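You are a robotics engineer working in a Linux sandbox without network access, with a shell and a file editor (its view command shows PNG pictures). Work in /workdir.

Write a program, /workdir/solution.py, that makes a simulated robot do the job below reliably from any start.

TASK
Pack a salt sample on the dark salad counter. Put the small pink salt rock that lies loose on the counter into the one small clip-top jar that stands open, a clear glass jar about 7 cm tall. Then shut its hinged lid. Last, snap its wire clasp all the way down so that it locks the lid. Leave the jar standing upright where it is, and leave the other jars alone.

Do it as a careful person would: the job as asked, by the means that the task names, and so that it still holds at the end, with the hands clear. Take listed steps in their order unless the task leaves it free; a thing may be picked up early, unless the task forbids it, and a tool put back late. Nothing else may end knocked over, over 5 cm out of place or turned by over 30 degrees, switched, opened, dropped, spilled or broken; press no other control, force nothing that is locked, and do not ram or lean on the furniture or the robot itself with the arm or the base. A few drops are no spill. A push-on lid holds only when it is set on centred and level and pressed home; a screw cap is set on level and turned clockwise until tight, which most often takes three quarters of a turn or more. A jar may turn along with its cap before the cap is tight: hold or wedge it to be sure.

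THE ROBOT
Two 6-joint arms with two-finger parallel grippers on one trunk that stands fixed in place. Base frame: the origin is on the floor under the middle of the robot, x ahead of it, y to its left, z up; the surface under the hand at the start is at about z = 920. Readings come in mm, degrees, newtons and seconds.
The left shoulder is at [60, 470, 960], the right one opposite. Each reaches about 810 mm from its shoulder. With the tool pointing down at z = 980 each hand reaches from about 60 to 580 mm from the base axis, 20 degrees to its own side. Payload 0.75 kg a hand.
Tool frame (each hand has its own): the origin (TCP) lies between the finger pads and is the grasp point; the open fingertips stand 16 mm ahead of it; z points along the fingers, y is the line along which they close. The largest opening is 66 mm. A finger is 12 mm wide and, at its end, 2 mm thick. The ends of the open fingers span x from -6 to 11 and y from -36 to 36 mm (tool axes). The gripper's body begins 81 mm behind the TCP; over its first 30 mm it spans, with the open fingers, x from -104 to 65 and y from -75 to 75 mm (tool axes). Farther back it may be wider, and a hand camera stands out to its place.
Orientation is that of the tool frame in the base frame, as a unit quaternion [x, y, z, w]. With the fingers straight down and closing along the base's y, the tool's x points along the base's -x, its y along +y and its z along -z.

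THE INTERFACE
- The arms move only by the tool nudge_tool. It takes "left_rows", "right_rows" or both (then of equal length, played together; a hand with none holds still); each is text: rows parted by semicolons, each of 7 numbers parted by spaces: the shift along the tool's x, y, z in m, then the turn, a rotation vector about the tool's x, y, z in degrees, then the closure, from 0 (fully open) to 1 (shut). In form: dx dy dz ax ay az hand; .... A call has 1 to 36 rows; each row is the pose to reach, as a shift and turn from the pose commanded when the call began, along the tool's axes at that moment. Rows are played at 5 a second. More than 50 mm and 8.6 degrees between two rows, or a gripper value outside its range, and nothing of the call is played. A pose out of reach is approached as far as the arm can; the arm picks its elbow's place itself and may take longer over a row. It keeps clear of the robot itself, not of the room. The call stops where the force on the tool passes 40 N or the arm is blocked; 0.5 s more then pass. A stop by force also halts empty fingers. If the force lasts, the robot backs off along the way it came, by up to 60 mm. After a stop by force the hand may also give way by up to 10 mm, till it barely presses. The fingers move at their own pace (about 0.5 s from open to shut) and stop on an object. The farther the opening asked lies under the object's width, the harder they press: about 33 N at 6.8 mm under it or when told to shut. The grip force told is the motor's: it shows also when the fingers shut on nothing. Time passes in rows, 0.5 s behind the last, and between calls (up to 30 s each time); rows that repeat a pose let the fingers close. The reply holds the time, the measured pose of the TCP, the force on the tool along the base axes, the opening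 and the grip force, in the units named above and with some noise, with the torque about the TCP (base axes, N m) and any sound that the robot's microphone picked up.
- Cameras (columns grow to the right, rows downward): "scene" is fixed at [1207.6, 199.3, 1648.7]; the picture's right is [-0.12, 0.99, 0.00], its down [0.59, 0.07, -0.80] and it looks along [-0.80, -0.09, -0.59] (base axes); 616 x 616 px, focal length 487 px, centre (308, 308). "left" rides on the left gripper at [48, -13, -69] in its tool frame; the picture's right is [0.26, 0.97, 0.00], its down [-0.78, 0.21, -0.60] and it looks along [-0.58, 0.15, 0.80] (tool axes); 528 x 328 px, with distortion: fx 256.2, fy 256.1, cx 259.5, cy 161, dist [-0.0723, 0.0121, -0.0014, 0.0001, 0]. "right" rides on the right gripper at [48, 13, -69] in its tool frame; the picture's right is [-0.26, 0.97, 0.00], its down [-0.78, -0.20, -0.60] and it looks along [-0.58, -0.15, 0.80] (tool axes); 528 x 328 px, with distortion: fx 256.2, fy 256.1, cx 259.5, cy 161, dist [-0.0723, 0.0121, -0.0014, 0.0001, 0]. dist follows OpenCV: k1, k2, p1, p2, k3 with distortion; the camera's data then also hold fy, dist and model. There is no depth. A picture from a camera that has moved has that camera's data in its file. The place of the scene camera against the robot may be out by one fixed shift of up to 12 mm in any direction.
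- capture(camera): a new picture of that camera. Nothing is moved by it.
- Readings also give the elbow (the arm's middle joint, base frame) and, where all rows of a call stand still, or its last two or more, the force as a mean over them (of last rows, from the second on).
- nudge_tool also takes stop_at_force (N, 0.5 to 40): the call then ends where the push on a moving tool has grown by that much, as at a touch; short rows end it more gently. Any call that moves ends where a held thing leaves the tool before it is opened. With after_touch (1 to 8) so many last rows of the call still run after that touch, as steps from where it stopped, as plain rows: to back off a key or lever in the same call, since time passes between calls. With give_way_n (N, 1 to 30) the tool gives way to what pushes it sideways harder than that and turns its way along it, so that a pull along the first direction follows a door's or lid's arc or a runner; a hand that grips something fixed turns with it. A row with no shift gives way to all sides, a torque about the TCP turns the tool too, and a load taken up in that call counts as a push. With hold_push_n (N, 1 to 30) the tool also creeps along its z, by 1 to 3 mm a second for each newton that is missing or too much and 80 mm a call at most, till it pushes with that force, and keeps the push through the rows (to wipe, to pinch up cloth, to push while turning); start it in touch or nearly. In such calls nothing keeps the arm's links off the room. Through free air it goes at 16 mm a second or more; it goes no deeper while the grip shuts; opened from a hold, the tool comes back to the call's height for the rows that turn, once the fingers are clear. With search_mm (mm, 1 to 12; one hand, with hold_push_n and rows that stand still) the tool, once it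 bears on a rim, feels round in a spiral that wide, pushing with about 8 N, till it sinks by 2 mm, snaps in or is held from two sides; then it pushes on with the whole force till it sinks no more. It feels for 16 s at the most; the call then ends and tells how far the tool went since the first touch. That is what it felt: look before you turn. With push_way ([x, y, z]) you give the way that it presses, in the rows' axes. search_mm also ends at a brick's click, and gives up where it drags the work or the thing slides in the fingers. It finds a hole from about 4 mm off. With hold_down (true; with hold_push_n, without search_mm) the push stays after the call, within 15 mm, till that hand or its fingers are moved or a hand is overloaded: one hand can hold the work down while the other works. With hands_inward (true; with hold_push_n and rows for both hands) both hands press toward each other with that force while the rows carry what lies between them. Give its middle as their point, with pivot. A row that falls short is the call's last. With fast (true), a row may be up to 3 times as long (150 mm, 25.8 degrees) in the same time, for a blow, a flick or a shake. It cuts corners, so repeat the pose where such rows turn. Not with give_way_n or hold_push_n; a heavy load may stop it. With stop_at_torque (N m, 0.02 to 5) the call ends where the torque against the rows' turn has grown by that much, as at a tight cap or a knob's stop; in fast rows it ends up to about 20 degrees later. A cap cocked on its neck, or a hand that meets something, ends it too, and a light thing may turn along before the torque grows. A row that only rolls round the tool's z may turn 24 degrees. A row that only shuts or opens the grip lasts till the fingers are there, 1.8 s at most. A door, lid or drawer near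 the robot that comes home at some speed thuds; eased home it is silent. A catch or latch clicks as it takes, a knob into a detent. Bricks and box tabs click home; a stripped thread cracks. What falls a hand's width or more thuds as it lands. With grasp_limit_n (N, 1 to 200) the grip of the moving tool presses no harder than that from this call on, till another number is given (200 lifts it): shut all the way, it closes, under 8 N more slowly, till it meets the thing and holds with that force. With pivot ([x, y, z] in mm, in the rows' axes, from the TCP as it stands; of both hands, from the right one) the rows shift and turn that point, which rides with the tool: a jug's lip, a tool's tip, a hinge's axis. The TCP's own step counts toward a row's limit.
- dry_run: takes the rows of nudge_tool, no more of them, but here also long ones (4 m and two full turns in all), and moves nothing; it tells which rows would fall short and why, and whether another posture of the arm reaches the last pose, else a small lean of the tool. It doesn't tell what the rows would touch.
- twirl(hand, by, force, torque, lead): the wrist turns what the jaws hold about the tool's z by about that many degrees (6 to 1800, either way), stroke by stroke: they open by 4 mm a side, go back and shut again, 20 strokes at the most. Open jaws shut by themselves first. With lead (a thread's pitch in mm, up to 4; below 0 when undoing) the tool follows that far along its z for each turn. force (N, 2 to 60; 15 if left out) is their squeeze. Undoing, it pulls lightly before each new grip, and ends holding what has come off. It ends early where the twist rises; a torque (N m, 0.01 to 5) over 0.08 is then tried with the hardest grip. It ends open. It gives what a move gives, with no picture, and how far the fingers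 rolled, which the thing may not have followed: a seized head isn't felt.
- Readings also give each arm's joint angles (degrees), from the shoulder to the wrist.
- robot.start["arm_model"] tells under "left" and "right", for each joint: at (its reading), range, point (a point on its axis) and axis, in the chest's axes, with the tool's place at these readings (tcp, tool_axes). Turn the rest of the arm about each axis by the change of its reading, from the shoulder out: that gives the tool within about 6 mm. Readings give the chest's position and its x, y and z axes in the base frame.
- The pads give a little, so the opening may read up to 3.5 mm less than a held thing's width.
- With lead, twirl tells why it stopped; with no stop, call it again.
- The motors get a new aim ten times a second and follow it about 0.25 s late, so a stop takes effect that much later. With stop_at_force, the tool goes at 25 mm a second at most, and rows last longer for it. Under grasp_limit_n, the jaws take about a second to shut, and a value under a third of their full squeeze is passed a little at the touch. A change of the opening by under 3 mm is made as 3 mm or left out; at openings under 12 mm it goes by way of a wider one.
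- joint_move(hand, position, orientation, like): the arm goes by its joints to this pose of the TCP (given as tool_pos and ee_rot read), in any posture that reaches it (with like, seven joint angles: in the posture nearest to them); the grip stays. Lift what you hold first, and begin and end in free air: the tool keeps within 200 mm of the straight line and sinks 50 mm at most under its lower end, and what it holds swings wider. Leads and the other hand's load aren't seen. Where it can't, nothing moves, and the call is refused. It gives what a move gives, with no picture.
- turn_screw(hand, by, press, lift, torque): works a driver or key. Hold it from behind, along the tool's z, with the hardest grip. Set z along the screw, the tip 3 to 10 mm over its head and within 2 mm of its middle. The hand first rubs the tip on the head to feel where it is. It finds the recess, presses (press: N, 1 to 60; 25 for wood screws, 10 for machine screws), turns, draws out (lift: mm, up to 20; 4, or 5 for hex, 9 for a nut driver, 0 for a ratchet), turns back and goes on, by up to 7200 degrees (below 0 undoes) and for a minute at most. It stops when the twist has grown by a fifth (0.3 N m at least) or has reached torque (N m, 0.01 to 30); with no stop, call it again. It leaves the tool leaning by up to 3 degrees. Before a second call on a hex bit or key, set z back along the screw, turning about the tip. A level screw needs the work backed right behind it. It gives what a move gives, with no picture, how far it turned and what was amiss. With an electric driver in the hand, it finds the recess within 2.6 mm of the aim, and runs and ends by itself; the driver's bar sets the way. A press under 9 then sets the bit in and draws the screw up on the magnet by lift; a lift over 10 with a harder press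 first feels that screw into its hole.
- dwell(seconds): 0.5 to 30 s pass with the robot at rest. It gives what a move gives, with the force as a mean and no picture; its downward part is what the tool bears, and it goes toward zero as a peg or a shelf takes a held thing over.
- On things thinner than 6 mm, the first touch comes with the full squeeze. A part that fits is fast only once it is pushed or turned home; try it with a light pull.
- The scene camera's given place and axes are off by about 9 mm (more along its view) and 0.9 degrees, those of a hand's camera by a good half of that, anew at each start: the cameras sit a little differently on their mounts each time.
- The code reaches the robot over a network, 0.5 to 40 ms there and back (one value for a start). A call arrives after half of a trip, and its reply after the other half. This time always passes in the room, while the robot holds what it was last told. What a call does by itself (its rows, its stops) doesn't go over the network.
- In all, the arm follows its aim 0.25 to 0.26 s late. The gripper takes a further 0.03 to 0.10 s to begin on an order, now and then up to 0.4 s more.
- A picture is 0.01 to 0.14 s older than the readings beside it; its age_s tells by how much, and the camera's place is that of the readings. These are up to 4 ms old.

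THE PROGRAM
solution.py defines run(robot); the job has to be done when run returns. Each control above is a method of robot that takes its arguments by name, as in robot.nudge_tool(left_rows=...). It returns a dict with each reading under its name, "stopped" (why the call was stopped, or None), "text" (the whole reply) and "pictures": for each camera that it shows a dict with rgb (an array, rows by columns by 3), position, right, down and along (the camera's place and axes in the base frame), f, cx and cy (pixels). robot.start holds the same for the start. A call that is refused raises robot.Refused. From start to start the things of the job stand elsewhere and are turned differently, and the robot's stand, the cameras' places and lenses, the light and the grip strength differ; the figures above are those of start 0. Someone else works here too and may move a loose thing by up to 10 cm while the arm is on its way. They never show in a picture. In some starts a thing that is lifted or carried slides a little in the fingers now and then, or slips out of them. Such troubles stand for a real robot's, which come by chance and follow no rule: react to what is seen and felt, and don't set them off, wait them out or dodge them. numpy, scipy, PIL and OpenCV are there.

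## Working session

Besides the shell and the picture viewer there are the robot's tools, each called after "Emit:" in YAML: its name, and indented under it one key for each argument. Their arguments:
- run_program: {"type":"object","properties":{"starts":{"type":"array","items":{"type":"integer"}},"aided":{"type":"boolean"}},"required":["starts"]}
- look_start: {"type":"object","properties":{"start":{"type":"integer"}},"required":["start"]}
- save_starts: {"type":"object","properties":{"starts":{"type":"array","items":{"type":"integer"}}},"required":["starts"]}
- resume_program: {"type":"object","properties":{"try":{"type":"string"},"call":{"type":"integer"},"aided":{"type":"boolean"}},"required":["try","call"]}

Start 0 reads:
t: 0.0
left_tool_pos: [325.7, 417.9, 1179.9]
left_ee_rot: [0.0, 1.0, 0.002, -0.004]
left_ft_force: [1.2, -0.8, 1.2]
left_ft_torque: [-0.02, 0.0, -0.01]
left_grip_width: 66.1
left_gripper_force: 0.1
left_joint angles: [11.2, -12.2, 0.0, 79.8, -0.1, 112.8, 11.2]
left_elbow: [54.9, 471.3, 1265.9]
right_tool_pos: [300.4, -469.8, 1157.7]
right_ee_rot: [0.002, 1.0, 0.001, -0.003]
right_ft_force: [0.6, 0.0, 0.9]
right_ft_torque: [0.01, 0.04, -0.01]
right_grip_width: 66.1
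right_gripper_force: 0.0
right_joint angles: [0.0, -19.3, 0.0, 90.9, 0.1, 108.8, 0.1]
right_elbow: [17.0, -470.0, 1263.0]
chest position: [-0.0, 0.1, 960.1]
chest axes: [[1.0, 0.0, 0.0], [0.0, 1.0, 0.0], [0.0, 0.0, 1.0]]
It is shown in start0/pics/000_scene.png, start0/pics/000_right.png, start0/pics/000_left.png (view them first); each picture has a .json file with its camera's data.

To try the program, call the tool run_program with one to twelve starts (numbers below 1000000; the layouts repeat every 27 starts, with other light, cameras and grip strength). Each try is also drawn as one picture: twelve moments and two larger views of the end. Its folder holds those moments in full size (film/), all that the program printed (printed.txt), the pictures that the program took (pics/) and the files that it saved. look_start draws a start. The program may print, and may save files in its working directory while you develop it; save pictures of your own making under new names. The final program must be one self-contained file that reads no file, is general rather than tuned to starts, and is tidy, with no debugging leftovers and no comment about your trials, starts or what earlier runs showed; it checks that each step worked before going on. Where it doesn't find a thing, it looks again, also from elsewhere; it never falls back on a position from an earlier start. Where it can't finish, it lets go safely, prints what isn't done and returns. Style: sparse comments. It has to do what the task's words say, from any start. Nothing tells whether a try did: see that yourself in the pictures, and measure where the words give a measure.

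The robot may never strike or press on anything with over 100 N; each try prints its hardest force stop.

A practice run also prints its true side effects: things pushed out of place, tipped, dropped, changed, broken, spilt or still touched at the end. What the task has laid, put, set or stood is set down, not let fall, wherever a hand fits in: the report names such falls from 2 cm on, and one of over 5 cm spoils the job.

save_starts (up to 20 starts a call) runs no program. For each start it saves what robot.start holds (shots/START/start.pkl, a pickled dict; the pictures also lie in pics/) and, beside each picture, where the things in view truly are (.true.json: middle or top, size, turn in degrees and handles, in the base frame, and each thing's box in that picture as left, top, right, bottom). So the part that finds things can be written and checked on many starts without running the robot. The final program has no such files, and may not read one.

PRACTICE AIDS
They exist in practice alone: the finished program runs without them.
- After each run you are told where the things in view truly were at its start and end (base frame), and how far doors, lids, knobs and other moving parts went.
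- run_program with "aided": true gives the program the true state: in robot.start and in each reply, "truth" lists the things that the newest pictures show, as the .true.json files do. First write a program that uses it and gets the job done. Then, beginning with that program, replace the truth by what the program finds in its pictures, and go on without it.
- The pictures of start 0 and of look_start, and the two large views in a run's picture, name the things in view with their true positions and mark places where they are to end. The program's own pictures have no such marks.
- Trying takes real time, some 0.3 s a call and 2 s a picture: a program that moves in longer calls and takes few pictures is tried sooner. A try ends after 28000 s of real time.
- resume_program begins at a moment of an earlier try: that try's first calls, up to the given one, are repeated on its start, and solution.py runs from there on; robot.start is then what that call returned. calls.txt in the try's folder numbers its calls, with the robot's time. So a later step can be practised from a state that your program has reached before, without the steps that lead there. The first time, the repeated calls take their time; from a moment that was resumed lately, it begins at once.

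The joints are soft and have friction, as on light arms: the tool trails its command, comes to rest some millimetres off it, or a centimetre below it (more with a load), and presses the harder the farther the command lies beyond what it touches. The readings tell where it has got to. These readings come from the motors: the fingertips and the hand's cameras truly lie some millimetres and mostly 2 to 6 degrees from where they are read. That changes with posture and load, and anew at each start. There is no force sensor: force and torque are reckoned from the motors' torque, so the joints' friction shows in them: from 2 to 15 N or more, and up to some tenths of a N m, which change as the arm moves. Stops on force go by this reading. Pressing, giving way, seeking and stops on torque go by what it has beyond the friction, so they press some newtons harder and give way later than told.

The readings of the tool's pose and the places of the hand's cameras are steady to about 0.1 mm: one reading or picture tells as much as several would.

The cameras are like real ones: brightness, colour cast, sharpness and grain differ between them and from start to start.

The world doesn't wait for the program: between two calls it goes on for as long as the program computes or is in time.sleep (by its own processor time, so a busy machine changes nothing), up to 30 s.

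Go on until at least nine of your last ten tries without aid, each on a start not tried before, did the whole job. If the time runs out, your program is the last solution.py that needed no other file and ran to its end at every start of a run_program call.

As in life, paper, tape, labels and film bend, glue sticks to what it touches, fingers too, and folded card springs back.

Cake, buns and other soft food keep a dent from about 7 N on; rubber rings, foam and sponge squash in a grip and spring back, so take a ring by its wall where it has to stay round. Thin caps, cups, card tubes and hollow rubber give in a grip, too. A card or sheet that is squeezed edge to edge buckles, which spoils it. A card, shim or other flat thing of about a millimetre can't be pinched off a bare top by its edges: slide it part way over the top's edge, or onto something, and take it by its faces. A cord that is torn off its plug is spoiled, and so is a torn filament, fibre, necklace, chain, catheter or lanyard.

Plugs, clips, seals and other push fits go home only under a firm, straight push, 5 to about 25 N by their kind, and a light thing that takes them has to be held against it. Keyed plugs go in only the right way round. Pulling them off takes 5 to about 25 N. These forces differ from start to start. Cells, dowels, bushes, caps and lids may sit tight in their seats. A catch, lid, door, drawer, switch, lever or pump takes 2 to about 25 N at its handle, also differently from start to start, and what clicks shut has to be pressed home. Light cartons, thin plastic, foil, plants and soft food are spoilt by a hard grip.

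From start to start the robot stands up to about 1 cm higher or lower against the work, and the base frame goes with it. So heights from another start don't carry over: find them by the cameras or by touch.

```bash
cd /workdir; ls -laR . | head -50; cat start0/pics/*.json; nproc; free -g; python3 -V
```

```text
.:
total 16
drwxr-xr-x  4 agent agent 4096 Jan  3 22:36 .
drwxr-xr-x 22 root  root  4096 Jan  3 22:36 ..
drwxr-xr-x  2 agent agent 4096 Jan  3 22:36 pics
drwxr-xr-x  3 agent agent 4096 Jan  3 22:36 start0

./pics:
total 8
drwxr-xr-x 2 agent agent 4096 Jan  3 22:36 .
drwxr-xr-x 4 agent agent 4096 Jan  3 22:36 ..

./start0:
total 12
drwxr-xr-x 3 agent agent 4096 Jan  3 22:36 .
drwxr-xr-x 4 agent agent 4096 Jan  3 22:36 ..
drwxr-xr-x 2 agent agent 4096 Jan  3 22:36 pics

./start0/pics:
total 1008
drwxr-xr-x 2 agent agent   4096 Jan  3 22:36 .
drwxr-xr-x 3 agent agent   4096 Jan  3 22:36 ..
-rw-r--r-- 1 agent agent    275 Jan  1  1970 000_left.json
-rw-r--r-- 1 agent agent 238101 Jan  1  1970 000_left.png
-rw-r--r-- 1 agent agent    276 Jan  1  1970 000_right.json
-rw-r--r-- 1 agent agent 200807 Jan  1  1970 000_right.png
-rw-r--r-- 1 agent agent    194 Jan  1  1970 000_scene.json
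-rw-r--r-- 1 agent agent 565168 Jan  1  1970 000_scene.png
{"position": [278.9, 404.5, 1250.1], "right": [-0.2569, 0.9664, 0.0063], "down": [0.7804, 0.2036, 0.5912], "along": [0.5701, 0.1567, -0.8065], "f": 256.2, "cx": 259.5, "cy": 161.0, "fy": 256.1, "dist": [-0.0723, 0.0121, -0.0014, 0.0001, 0], "model": "radial", "age_s": 0.094}{"position": [254.5, -457.6, 1228.5], "right": [0.2584, 0.966, -0.0002], "down": [0.7792, -0.2083, 0.5912], "along": [0.571, -0.1529, -0.8065], "f": 256.2, "cx": 259.5, "cy": 161.0, "fy": 256.1, "dist": [-0.0723, 0.0121, -0.0014, 0.0001, 0], "model": "radial", "age_s": 0.097}{"position": [1207.6, 199.3, 1648.7], "right": [-0.1168, 0.9932, 0.0], "down": [0.59, 0.0694, -0.8044], "along": [-0.7989, -0.094, -0.5941], "f": 486.7, "cx": 308.0, "cy": 308.0, "age_s": 0.074}2
               total        used        free      shared  buff/cache   available
Mem:               3           0           3           0           0           3
Swap:              0           0           0
Python 3.13.15
```

View /workdir/start0/pics/000_scene.png

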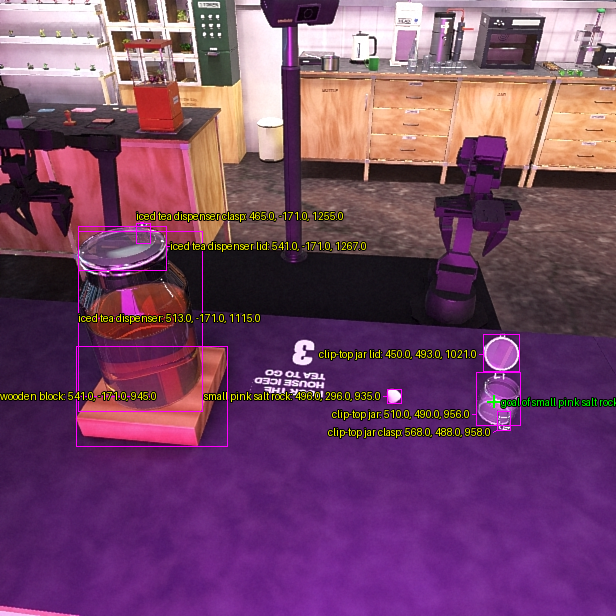

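View /workdir/start0/pics/000_right.png

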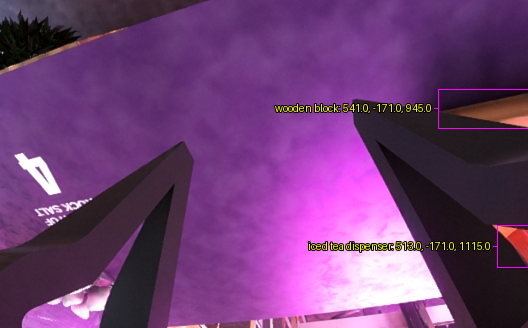

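View /workdir/start0/pics/000_left.png

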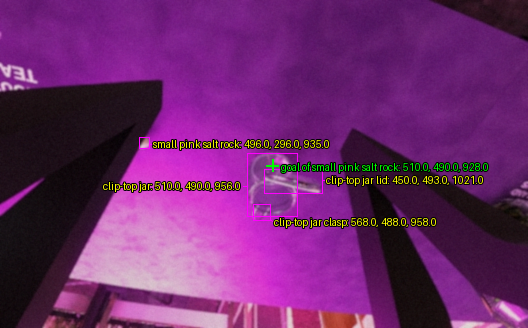

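Emit:
save_starts:
  starts: [0,1,2,3,4,5,6,7,8,9,10,11,12,13,14,15,16]

```text
shots/0: start.pkl, pics/000_scene.true.json, pics/000_right.true.json, pics/000_left.true.json
shots/1: start.pkl, pics/000_scene.true.json, pics/000_right.true.json, pics/000_left.true.json
shots/2: start.pkl, pics/000_scene.true.json, pics/000_right.true.json, pics/000_left.true.json
shots/3: start.pkl, pics/000_scene.true.json, pics/000_right.true.json, pics/000_left.true.json
shots/4: start.pkl, pics/000_scene.true.json, pics/000_right.true.json, pics/000_left.true.json
shots/5: start.pkl, pics/000_scene.true.json, pics/000_right.true.json, pics/000_left.true.json
shots/6: start.pkl, pics/000_scene.true.json, pics/000_right.true.json, pics/000_left.true.json
shots/7: start.pkl, pics/000_scene.true.json, pics/000_right.true.json, pics/000_left.true.json
shots/8: start.pkl, pics/000_scene.true.json, pics/000_right.true.json, pics/000_left.true.json
shots/9: start.pkl, pics/000_scene.true.json, pics/000_right.true.json, pics/000_left.true.json
shots/10: start.pkl, pics/000_scene.true.json, pics/000_right.true.json, pics/000_left.true.json
shots/11: start.pkl, pics/000_scene.true.json, pics/000_right.true.json, pics/000_left.true.json
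shots/12: start.pkl, pics/000_scene.true.json, pics/000_right.true.json, pics/000_left.true.json
shots/13: start.pkl, pics/000_scene.true.json, pics/000_right.true.json, pics/000_left.true.json
shots/14: start.pkl, pics/000_scene.true.json, pics/000_right.true.json, pics/000_left.true.json
shots/15: start.pkl, pics/000_scene.true.json, pics/000_right.true.json, pics/000_left.true.json
shots/16: start.pkl, pics/000_scene.true.json, pics/000_right.true.json, pics/000_left.true.json
```

```bash
cd /workdir; ls shots/0 shots/0/pics; cat shots/0/pics/000_scene.true.json; echo; python3 -c "
import pickle
d=pickle.load(open('shots/0/start.pkl','rb'))
for k,v in d.items():
    if k=='pictures':
        for c,p in v.items(): print(c,{a:(b if a!='rgb' else b.shape) for a,b in p.items()})
    else: print(k,repr(v))
"; pip list 2>/dev/null; which gcc g++ cc clang
```

```text
shots/0:
pics
start.pkl

shots/0/pics:
000_left.json
000_left.png
000_left.true.json
000_right.json
000_right.png
000_right.true.json
000_scene.json
000_scene.png
000_scene.true.json
{"time_s": 0.0, "things": [{"name": "small pink salt rock", "centre": [496.0, 296.0, 935.0], "size": [27.0, 27.0, 29.0], "yaw": 100.0, "tilt": 0, "foot_top_z": [920.0, 949.0], "box": [387, 389, 401, 403]}, {"name": "clip-top jar", "centre": [510.0, 490.0, 956.0], "size": [72.0, 68.0, 72.0], "yaw": 88.0, "tilt": 0, "foot_top_z": [920.0, 992.0], "box": [476, 372, 520, 425]}, {"name": "clip-top jar lid", "centre": [450.0, 493.0, 1021.0], "handles": [[432.0, 493.0, 1046.0]], "moves": "turns", "axis": [-0.04, -1.0, 0.0], "pivot": [474.0, 492.0, 994.0], "now": 125.0, "shut_open": [0.0, 125.0], "box": [483, 334, 519, 371]}, {"name": "clip-top jar clasp", "centre": [568.0, 488.0, 958.0], "handles": [[577.0, 487.0, 956.0]], "moves": "turns",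 "axis": [0.04, 1.0, 0.0], "pivot": [548.0, 488.0, 966.0], "now": 100.0, "shut_open": [0.0, 100.0], "box": [497, 411, 510, 430]}, {"name": "iced tea dispenser clasp", "centre": [465.0, -171.0, 1255.0], "handles": [[464.0, -171.0, 1264.0]], "moves": "turns", "axis": [0.0, -1.0, 0.0], "pivot": [469.0, -171.0, 1234.0], "now": 0.0, "shut_open": [0.0, 100.0], "box": [136, 223, 150, 243]}, {"name": "iced tea dispenser", "centre": [513.0, -171.0, 1115.0], "size": [180.0, 228.0, 290.0], "yaw": -90.0, "tilt": 0, "foot_top_z": [970.0, 1260.0], "box": [78, 231, 202, 411]}, {"name": "iced tea dispenser lid", "centre": [541.0, -171.0, 1267.0], "handles": [[477.0, -171.0, 1267.0]], "moves": "turns", "axis": [0.0, 1.0, 0.0], "pivot": [612.0, -171.0, 1262.0], "now": -0.0, "shut_open": [0.0, 125.0], "box": [78, 226, 166, 270]}, {"name": "wooden block", "centre": [541.0, -171.0, 945.0], "size": [220.0, 220.0, 50.0], "yaw": -90.0, "tilt": 0, "foot_top_z": [920.0, 970.0], "box": [76, 346, 227, 446]}]}
stopped None
text 't: 0.0\nleft_tool_pos: [325.7, 417.9, 1179.9]\nleft_ee_rot: [0.0, 1.0, 0.002, -0.004]\nleft_ft_force: [1.2, -0.8, 1.2]\nleft_ft_torque: [-0.02, 0.0, -0.01]\nleft_grip_width: 66.1\nleft_gripper_force: 0.1\nleft_joint angles: [11.2, -12.2, 0.0, 79.8, -0.1, 112.8, 11.2]\nleft_elbow: [54.9, 471.3, 1265.9]\nright_tool_pos: [300.4, -469.8, 1157.7]\nright_ee_rot: [0.002, 1.0, 0.001, -0.003]\nright_ft_force: [0.6, 0.0, 0.9]\nright_ft_torque: [0.01, 0.04, -0.01]\nright_grip_width: 66.1\nright_gripper_force: 0.0\nright_joint angles: [0.0, -19.3, 0.0, 90.9, 0.1, 108.8, 0.1]\nright_elbow: [17.0, -470.0, 1263.0]\nchest position: [-0.0, 0.1, 960.1]\nchest axes: [[1.0, 0.0, 0.0], [0.0, 1.0, 0.0], [0.0, 0.0, 1.0]]'
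t 0.0
left_tool_pos [325.7, 417.9, 1179.9]
left_ee_rot [0.0, 1.0, 0.002, -0.004]
left_ft_force [1.2, -0.8, 1.2]
left_ft_torque [-0.02, 0.0, -0.01]
left_grip_width 66.1
left_gripper_force 0.1
left_joint angles [11.2, -12.2, 0.0, 79.8, -0.1, 112.8, 11.2]
left_elbow [54.9, 471.3, 1265.9]
right_tool_pos [300.4, -469.8, 1157.7]
right_ee_rot [0.002, 1.0, 0.001, -0.003]
right_ft_force [0.6, 0.0, 0.9]
right_ft_torque [0.01, 0.04, -0.01]
right_grip_width 66.1
right_gripper_force 0.0
right_joint angles [0.0, -19.3, 0.0, 90.9, 0.1, 108.8, 0.1]
right_elbow [17.0, -470.0, 1263.0]
chest position [-0.0, 0.1, 960.1]
chest axes [[1.0, 0.0, 0.0], [0.0, 1.0, 0.0], [0.0, 0.0, 1.0]]
scene {'position': array([1207.6,  199.3, 1648.7]), 'right': array([-0.1168,  0.9932,  0.    ]), 'down': array([ 0.59  ,  0.0694, -0.8044]), 'along': array([-0.7989, -0.094 , -0.5941]), 'f': 486.7, 'cx': 308.0, 'cy': 308.0, 'age_s': 0.074, 'rgb': (616, 616, 3)}
right {'position': array([ 254.5, -457.6, 1228.5]), 'right': array([ 2.584e-01,  9.660e-01, -2.000e-04]), 'down': array([ 0.7792, -0.2083,  0.5912]), 'along': array([ 0.571 , -0.1529, -0.8065]), 'f': 256.2, 'cx': 259.5, 'cy': 161.0, 'fy': 256.1, 'dist': array([-0.0723,  0.0121, -0.0014,  0.0001,  0.    ]), 'model': 'radial', 'age_s': 0.097, 'rgb': (328, 528, 3)}
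left {'position': array([ 278.9,  404.5, 1250.1]), 'right': array([-0.2569,  0.9664,  0.0063]), 'down': array([0.7804, 0.2036, 0.5912]), 'along': array([ 0.5701,  0.1567, -0.8065]), 'f': 256.2, 'cx': 259.5, 'cy': 161.0, 'fy': 256.1, 'dist': array([-0.0723,  0.0121, -0.0014,  0.0001,  0.    ]), 'model': 'radial', 'age_s': 0.094, 'rgb': (328, 528, 3)}
arm_model {'left': {'at': [11.23, -12.16, 0.0, 79.85, -0.12, 112.85, 11.17], 'range': [[-175.0, 175.0], [-104.0, 70.0], [0.0, 0.0], [2.0, 178.0], [-175.0, 175.0], [-105.0, 126.0], [-175.0, 175.0]], 'point': [[60.0, 470.0, -48.1], [60.0, 470.0, 0.0], [60.0, 470.0, 0.0], [55.1, 471.0, 305.8], [236.6, 434.9, 381.7], [327.4, 416.9, 419.7], [326.4, 417.3, 315.0]], 'axis': [[0.0, 0.0, -1.0], [0.1948, 0.9808, 0.0], [0.0, 0.0, 0.0], [0.1948, 0.9808, 0.0], [-0.9074, 0.1802, -0.3796], [0.194, 0.981, 0.002], [0.0088, -0.0037, 1.0]], 'slides': [False, False, False, False, False, False, False], 'tcp': [325.7, 417.7, 220.0], 'tool_axes': [[-1.0, -0.0005, 0.008], [-0.0005, 1.0, 0.0037], [-0.008, 0.0037, -1.0]]}, 'right': {'at': [-0.04, -19.27, 0.0, 90.88, 0.06, 108.81, 0.1], 'range': [[-175.0, 175.0], [-104.0, 70.0], [0.0, 0.0], [2.0, 178.0], [-175.0, 175.0], [-105.0, 126.0], [-175.0, 175.0]], 'point': [[60.0, -470.0, -48.0], [60.0, -470.0, 0.0], [60.0, -470.0, 0.0], [17.2, -470.0, 302.8], [207.0, -470.1, 366.0], [301.9, -470.2, 397.5], [301.1, -470.1, 292.8]], 'axis': [[0.0, 0.0, 1.0], [0.0007, 1.0, 0.0], [0.0, 0.0, 0.0], [0.0007, 1.0, 0.0], [0.9489, -0.0007, 0.3156], [0.0004, 1.0, 0.0009], [-0.0073, 0.0009, -1.0]], 'slides': [False, False, False, False, False, False, False], 'tcp': [300.5, -470.0, 197.8], 'tool_axes': [[-1.0, 0.0029, 0.0065], [0.0029, 1.0, 0.0009], [-0.0065, 0.0009, -1.0]]}}which: no gcc in (/usr/local/sbin:/usr/local/bin:/usr/sbin:/usr/bin:/sbin:/bin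)
which: no g++ in (/usr/local/sbin:/usr/local/bin:/usr/sbin:/usr/bin:/sbin:/bin)
which: no cc in (/usr/local/sbin:/usr/local/bin:/usr/sbin:/usr/bin:/sbin:/bin)
which: no clang in (/usr/local/sbin:/usr/local/bin:/usr/sbin:/usr/bin:/sbin:/bin)
```

Emit:
save_starts:
  starts: [17,18,19,20,21,22,23,24,25,26]

```text
shots/17: start.pkl, pics/000_scene.true.json, pics/000_right.true.json, pics/000_left.true.json
shots/18: start.pkl, pics/000_scene.true.json, pics/000_right.true.json, pics/000_left.true.json
shots/19: start.pkl, pics/000_scene.true.json, pics/000_right.true.json, pics/000_left.true.json
shots/20: start.pkl, pics/000_scene.true.json, pics/000_right.true.json, pics/000_left.true.json
shots/21: start.pkl, pics/000_scene.true.json, pics/000_right.true.json, pics/000_left.true.json
shots/22: start.pkl, pics/000_scene.true.json, pics/000_right.true.json, pics/000_left.true.json
shots/23: start.pkl, pics/000_scene.true.json, pics/000_right.true.json, pics/000_left.true.json
shots/24: start.pkl, pics/000_scene.true.json, pics/000_right.true.json, pics/000_left.true.json
shots/25: start.pkl, pics/000_scene.true.json, pics/000_right.true.json, pics/000_left.true.json
shots/26: start.pkl, pics/000_scene.true.json, pics/000_right.true.json, pics/000_left.true.json
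```

```bash
cd /workdir; python3 -c "
import json,pickle
for s in range(27):
    t=json.load(open(f'shots/{s}/pics/000_scene.true.json'))['things']
    d={x['name']:x for x in t}
    st=pickle.load(open(f'shots/{s}/start.pkl','rb'))
    r=d.get('small pink salt rock');j=d.get('clip-top jar');l=d.get('clip-top jar lid');c=d.get('clip-top jar clasp')
    print(s,len(t),'rock',r and (r['centre'],r['size'],r['yaw']),'jar',j and (j['centre'],j['size'],j['yaw']),l and l['now'],c and c['now'], 'disp',d.get('wooden block',{}).get('centre'), 'cam',st['scene']['position'],st['scene']['f'],st['left_tool_pos'])
"
python3 -c "
import pkgutil
print(sorted(m.name for m in pkgutil.iter_modules() if 'site-packages' in str(m.module_finder)))
import cv2,scipy,numpy;print(cv2.__version__,scipy.__version__,numpy.__version__)"
python3 -c "
from PIL import Image
for k in range(3):
    W=Image.new('RGB',(616*3,616*3))
    for i in range(9):
        W.paste(Image.open(f'/workdir/shots/{k*9+i}/pics/000_scene.png'),(616*(i%3),616*(i//3)))
    W.save(f'/tmp/m{k}.png')
"
```

```text
['OpenGL', 'PIL', 'absl', 'etils', 'fsspec', 'glfw', 'importlib_resources', 'mujoco', 'numpy', 'scipy', 'typing_extensions', 'zipp']
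4.12.0 1.16.1 2.3.5Traceback (most recent call last):
  File "<string>", line 8, in <module>
    print(s,len(t),'rock',r and (r['centre'],r['size'],r['yaw']),'jar',j and (j['centre'],j['size'],j['yaw']),l and l['now'],c and c['now'], 'disp',d.get('wooden block',{}).get('centre'), 'cam',st['scene']['position'],st['scene']['f'],st['left_tool_pos'])
                                                                                                                                                                                                  ~~^^^^^^^^^
KeyError: 'scene'
```

```bash
cd /workdir; python3 -c "
import json,pickle
for s in range(27):
    t=json.load(open(f'shots/{s}/pics/000_scene.true.json'))['things']
    d={x['name']:x for x in t}
    st=pickle.load(open(f'shots/{s}/start.pkl','rb'))
    r=d.get('small pink salt rock');j=d.get('clip-top jar');l=d.get('clip-top jar lid');c=d.get('clip-top jar clasp')
    print(s,len(t),'rock',r and (r['centre'],r['size'],r['yaw']),'jar',j and (j['centre'],j['size'],j['yaw']),l and l['now'],c and c['now'], 'disp',d.get('wooden block',{}).get('centre'), 'cam',st['pictures']['scene']['position'],st['pictures']['scene']['f'],st['left_tool_pos'])
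" | sed 's/\.0\b//g'
```

```text
0 8 rock ([496, 296, 935], [27, 27, 29], 100) jar ([510, 490, 956], [72, 68, 72], 88) 125 100 disp [541, -171, 945] cam [1207.6  199.3 1648.7] 486.7 [325.7, 417.9, 1179.9]
1 14 rock ([392, 222, 935], [27, 27, 29], 143) jar ([469, -21, 956], [72, 68, 72], 2) 125 100 disp None cam [ 756.7 -334.2 1492.9] 825.9 [271, 104.1, 1178.4]
2 4 rock ([577, -9, 939], [27, 27, 29], 179) jar ([480, -112, 960], [72, 68, 72], -64) 125 100 disp None cam [ 793.2 -211.  1745.3] 808.1 [300.3, 470.7, 1157.1]
3 4 rock ([628, -366, 936], [27, 27, 29], -108) jar ([512, -418, 957], [72, 68, 72], -131) 125 100 disp None cam [1474.8  449.4 1776.6] 674.5 [300.4, 469.6, 1177.4]
4 16 rock ([438, 276, 936], [27, 27, 29], 22) jar ([455, -110, 958], [72, 68, 72], -56) 125 100 disp None cam [ 868.3 -115.2 1641.2] 592.2 [300.2, 469.9, 1178.3]
5 13 rock ([585, 369, 930], [27, 27, 29], 172) jar ([512, -20, 952], [72, 68, 72], -5) 125 100 disp None cam [ 867.  -294.8 1567.9] 633.5 [253.1, 658.7, 1171.8]
6 10 rock ([545, -85, 930], [27, 27, 29], 129) jar ([398, -164, 951], [72, 68, 72], -72) 125 100 disp None cam [ 229.   673.9 1677.2] 846.2 [300, 469.8, 1171.3]
7 7 rock ([361, 252, 938], [27, 27, 29], -161) jar ([403, -12, 959], [72, 68, 72], 153) 125 100 disp None cam [ 596.6 -171.2 1691.4] 764.1 [305.8, 180.3, 1181.2]
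8 16 rock ([493, 199, 940], [27, 27, 29], 71) jar ([515, 18, 962], [72, 68, 72], -162) 125 100 disp None cam [ 988.8  111.7 1644.3] 669.4 [265.2, 119.2, 1184.8]
9 4 rock ([542, 141, 928], [27, 27, 29], 171) jar ([466, -44, 950], [72, 68, 72], -94) 125 100 disp None cam [ 598.4 1131.2 1882.6] 846.2 [265.8, 644.8, 1165.8]
10 4 rock ([486, 116, 936], [27, 27, 29], 115) jar ([427, -78, 958], [72, 68, 72], 170) 125 100 disp None cam [ 305.2  636.2 1707.9] 846.2 [300.5, 470.2, 1178.5]
11 8 rock ([484, 48, 937], [27, 27, 29], 178) jar ([405, -100, 958], [72, 68, 72], 84) 125 100 disp None cam [ 866.  -201.6 1574.4] 650.4 [300.5, 470.7, 1177.8]
12 6 rock ([657, 47, 944], [27, 27, 29], 108) jar ([530, -222, 965], [72, 68, 72], 47) 125 100 disp [648, 606, 954] cam [1307.1 -295.7 1916.2] 846.2 [300.5, 469.8, 1184.2]
13 16 rock ([675, 295, 931], [27, 27, 29], 179) jar ([557, 70, 952], [72, 68, 72], -133) 125 100 disp None cam [1006.3  518.3 1878.9] 490.5 [219.3, 688, 1167.9]
14 16 rock ([532, 181, 937], [27, 27, 29], -98) jar ([450, -72, 959], [72, 68, 72], 45) 125 100 disp None cam [ 795.2  255.9 1752.1] 541.6 [300.1, 470.5, 1177.8]
15 16 rock ([472, 187, 930], [27, 27, 29], -47) jar ([369, -30, 952], [72, 68, 72], 14) 125 100 disp None cam [ 601.8 -418.7 1553.6] 762.5 [273.7, 97.4, 1173.2]
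16 16 rock ([383, 254, 940], [27, 27, 29], 5) jar ([408, 91, 962], [72, 68, 72], -6) 125 100 disp None cam [ 594.   400.8 1747.1] 846.2 [297.9, 192, 1184.9]
17 15 rock ([614, 416, 931], [27, 27, 29], -155) jar ([424, 197, 952], [72, 68, 72], -45) 125 100 disp None cam [ 955.6 -294.7 1836.4] 827.4 [336.5, 446.5, 1175.6]
18 16 rock ([287, 303, 930], [27, 27, 29], -147) jar ([367, 207, 951], [72, 68, 72], 106) 125 100 disp None cam [ 781.9 -126.1 1795.5] 496.9 [247.2, 370.7, 1174.8]
19 5 rock ([502, 39, 934], [27, 27, 29], -64) jar ([412, -86, 956], [72, 68, 72], -87) 125 100 disp None cam [ 223.2  566.  1753.6] 846.2 [300.1, 470.8, 1178.3]
20 7 rock ([572, -43, 941], [27, 27, 29], 138) jar ([463, -66, 963], [72, 68, 72], -147) 125 100 disp [682, 545, 952] cam [ 872.6  494.7 1609.4] 582.5 [300.5, 470.4, 1157]
21 13 rock ([607, 247, 938], [27, 27, 29], -68) jar ([525, 72, 959], [72, 68, 72], -161) 125 100 disp None cam [1090.1  259.7 1576.2] 766 [297, 194.4, 1182.2]
22 12 rock ([579, 213, 935], [27, 27, 29], 47) jar ([509, -85, 957], [72, 68, 72], -120) 125 100 disp None cam [1061.1  272.9 1554.1] 615 [300.4, 470.3, 1177.1]
23 4 rock ([479, 76, 937], [27, 27, 29], -125) jar ([429, -59, 959], [72, 68, 72], 133) 125 100 disp None cam [ 640.   369.7 1607.7] 813.8 [265.9, 116.9, 1180.9]
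24 9 rock ([518, -35, 939], [27, 27, 29], 84) jar ([494, 177, 960], [72, 68, 72], -63) 125 100 disp [609, -485, 949] cam [ 925.8 -578.6 1521. ] 566.5 [281.6, 215.6, 1183.6]
25 9 rock ([590, 137, 944], [27, 27, 29], 15) jar ([452, -86, 965], [72, 68, 72], 0) 125 100 disp None cam [ 376.  -306.3 1762.3] 659.9 [300.1, 470.3, 1186.6]
26 16 rock ([463, 405, 931], [27, 27, 29], -142) jar ([414, 159, 952], [72, 68, 72], 51) 125 100 disp None cam [1347.1  126.5 1887.3] 706.8 [266.3, 323.3, 1176.3]
```

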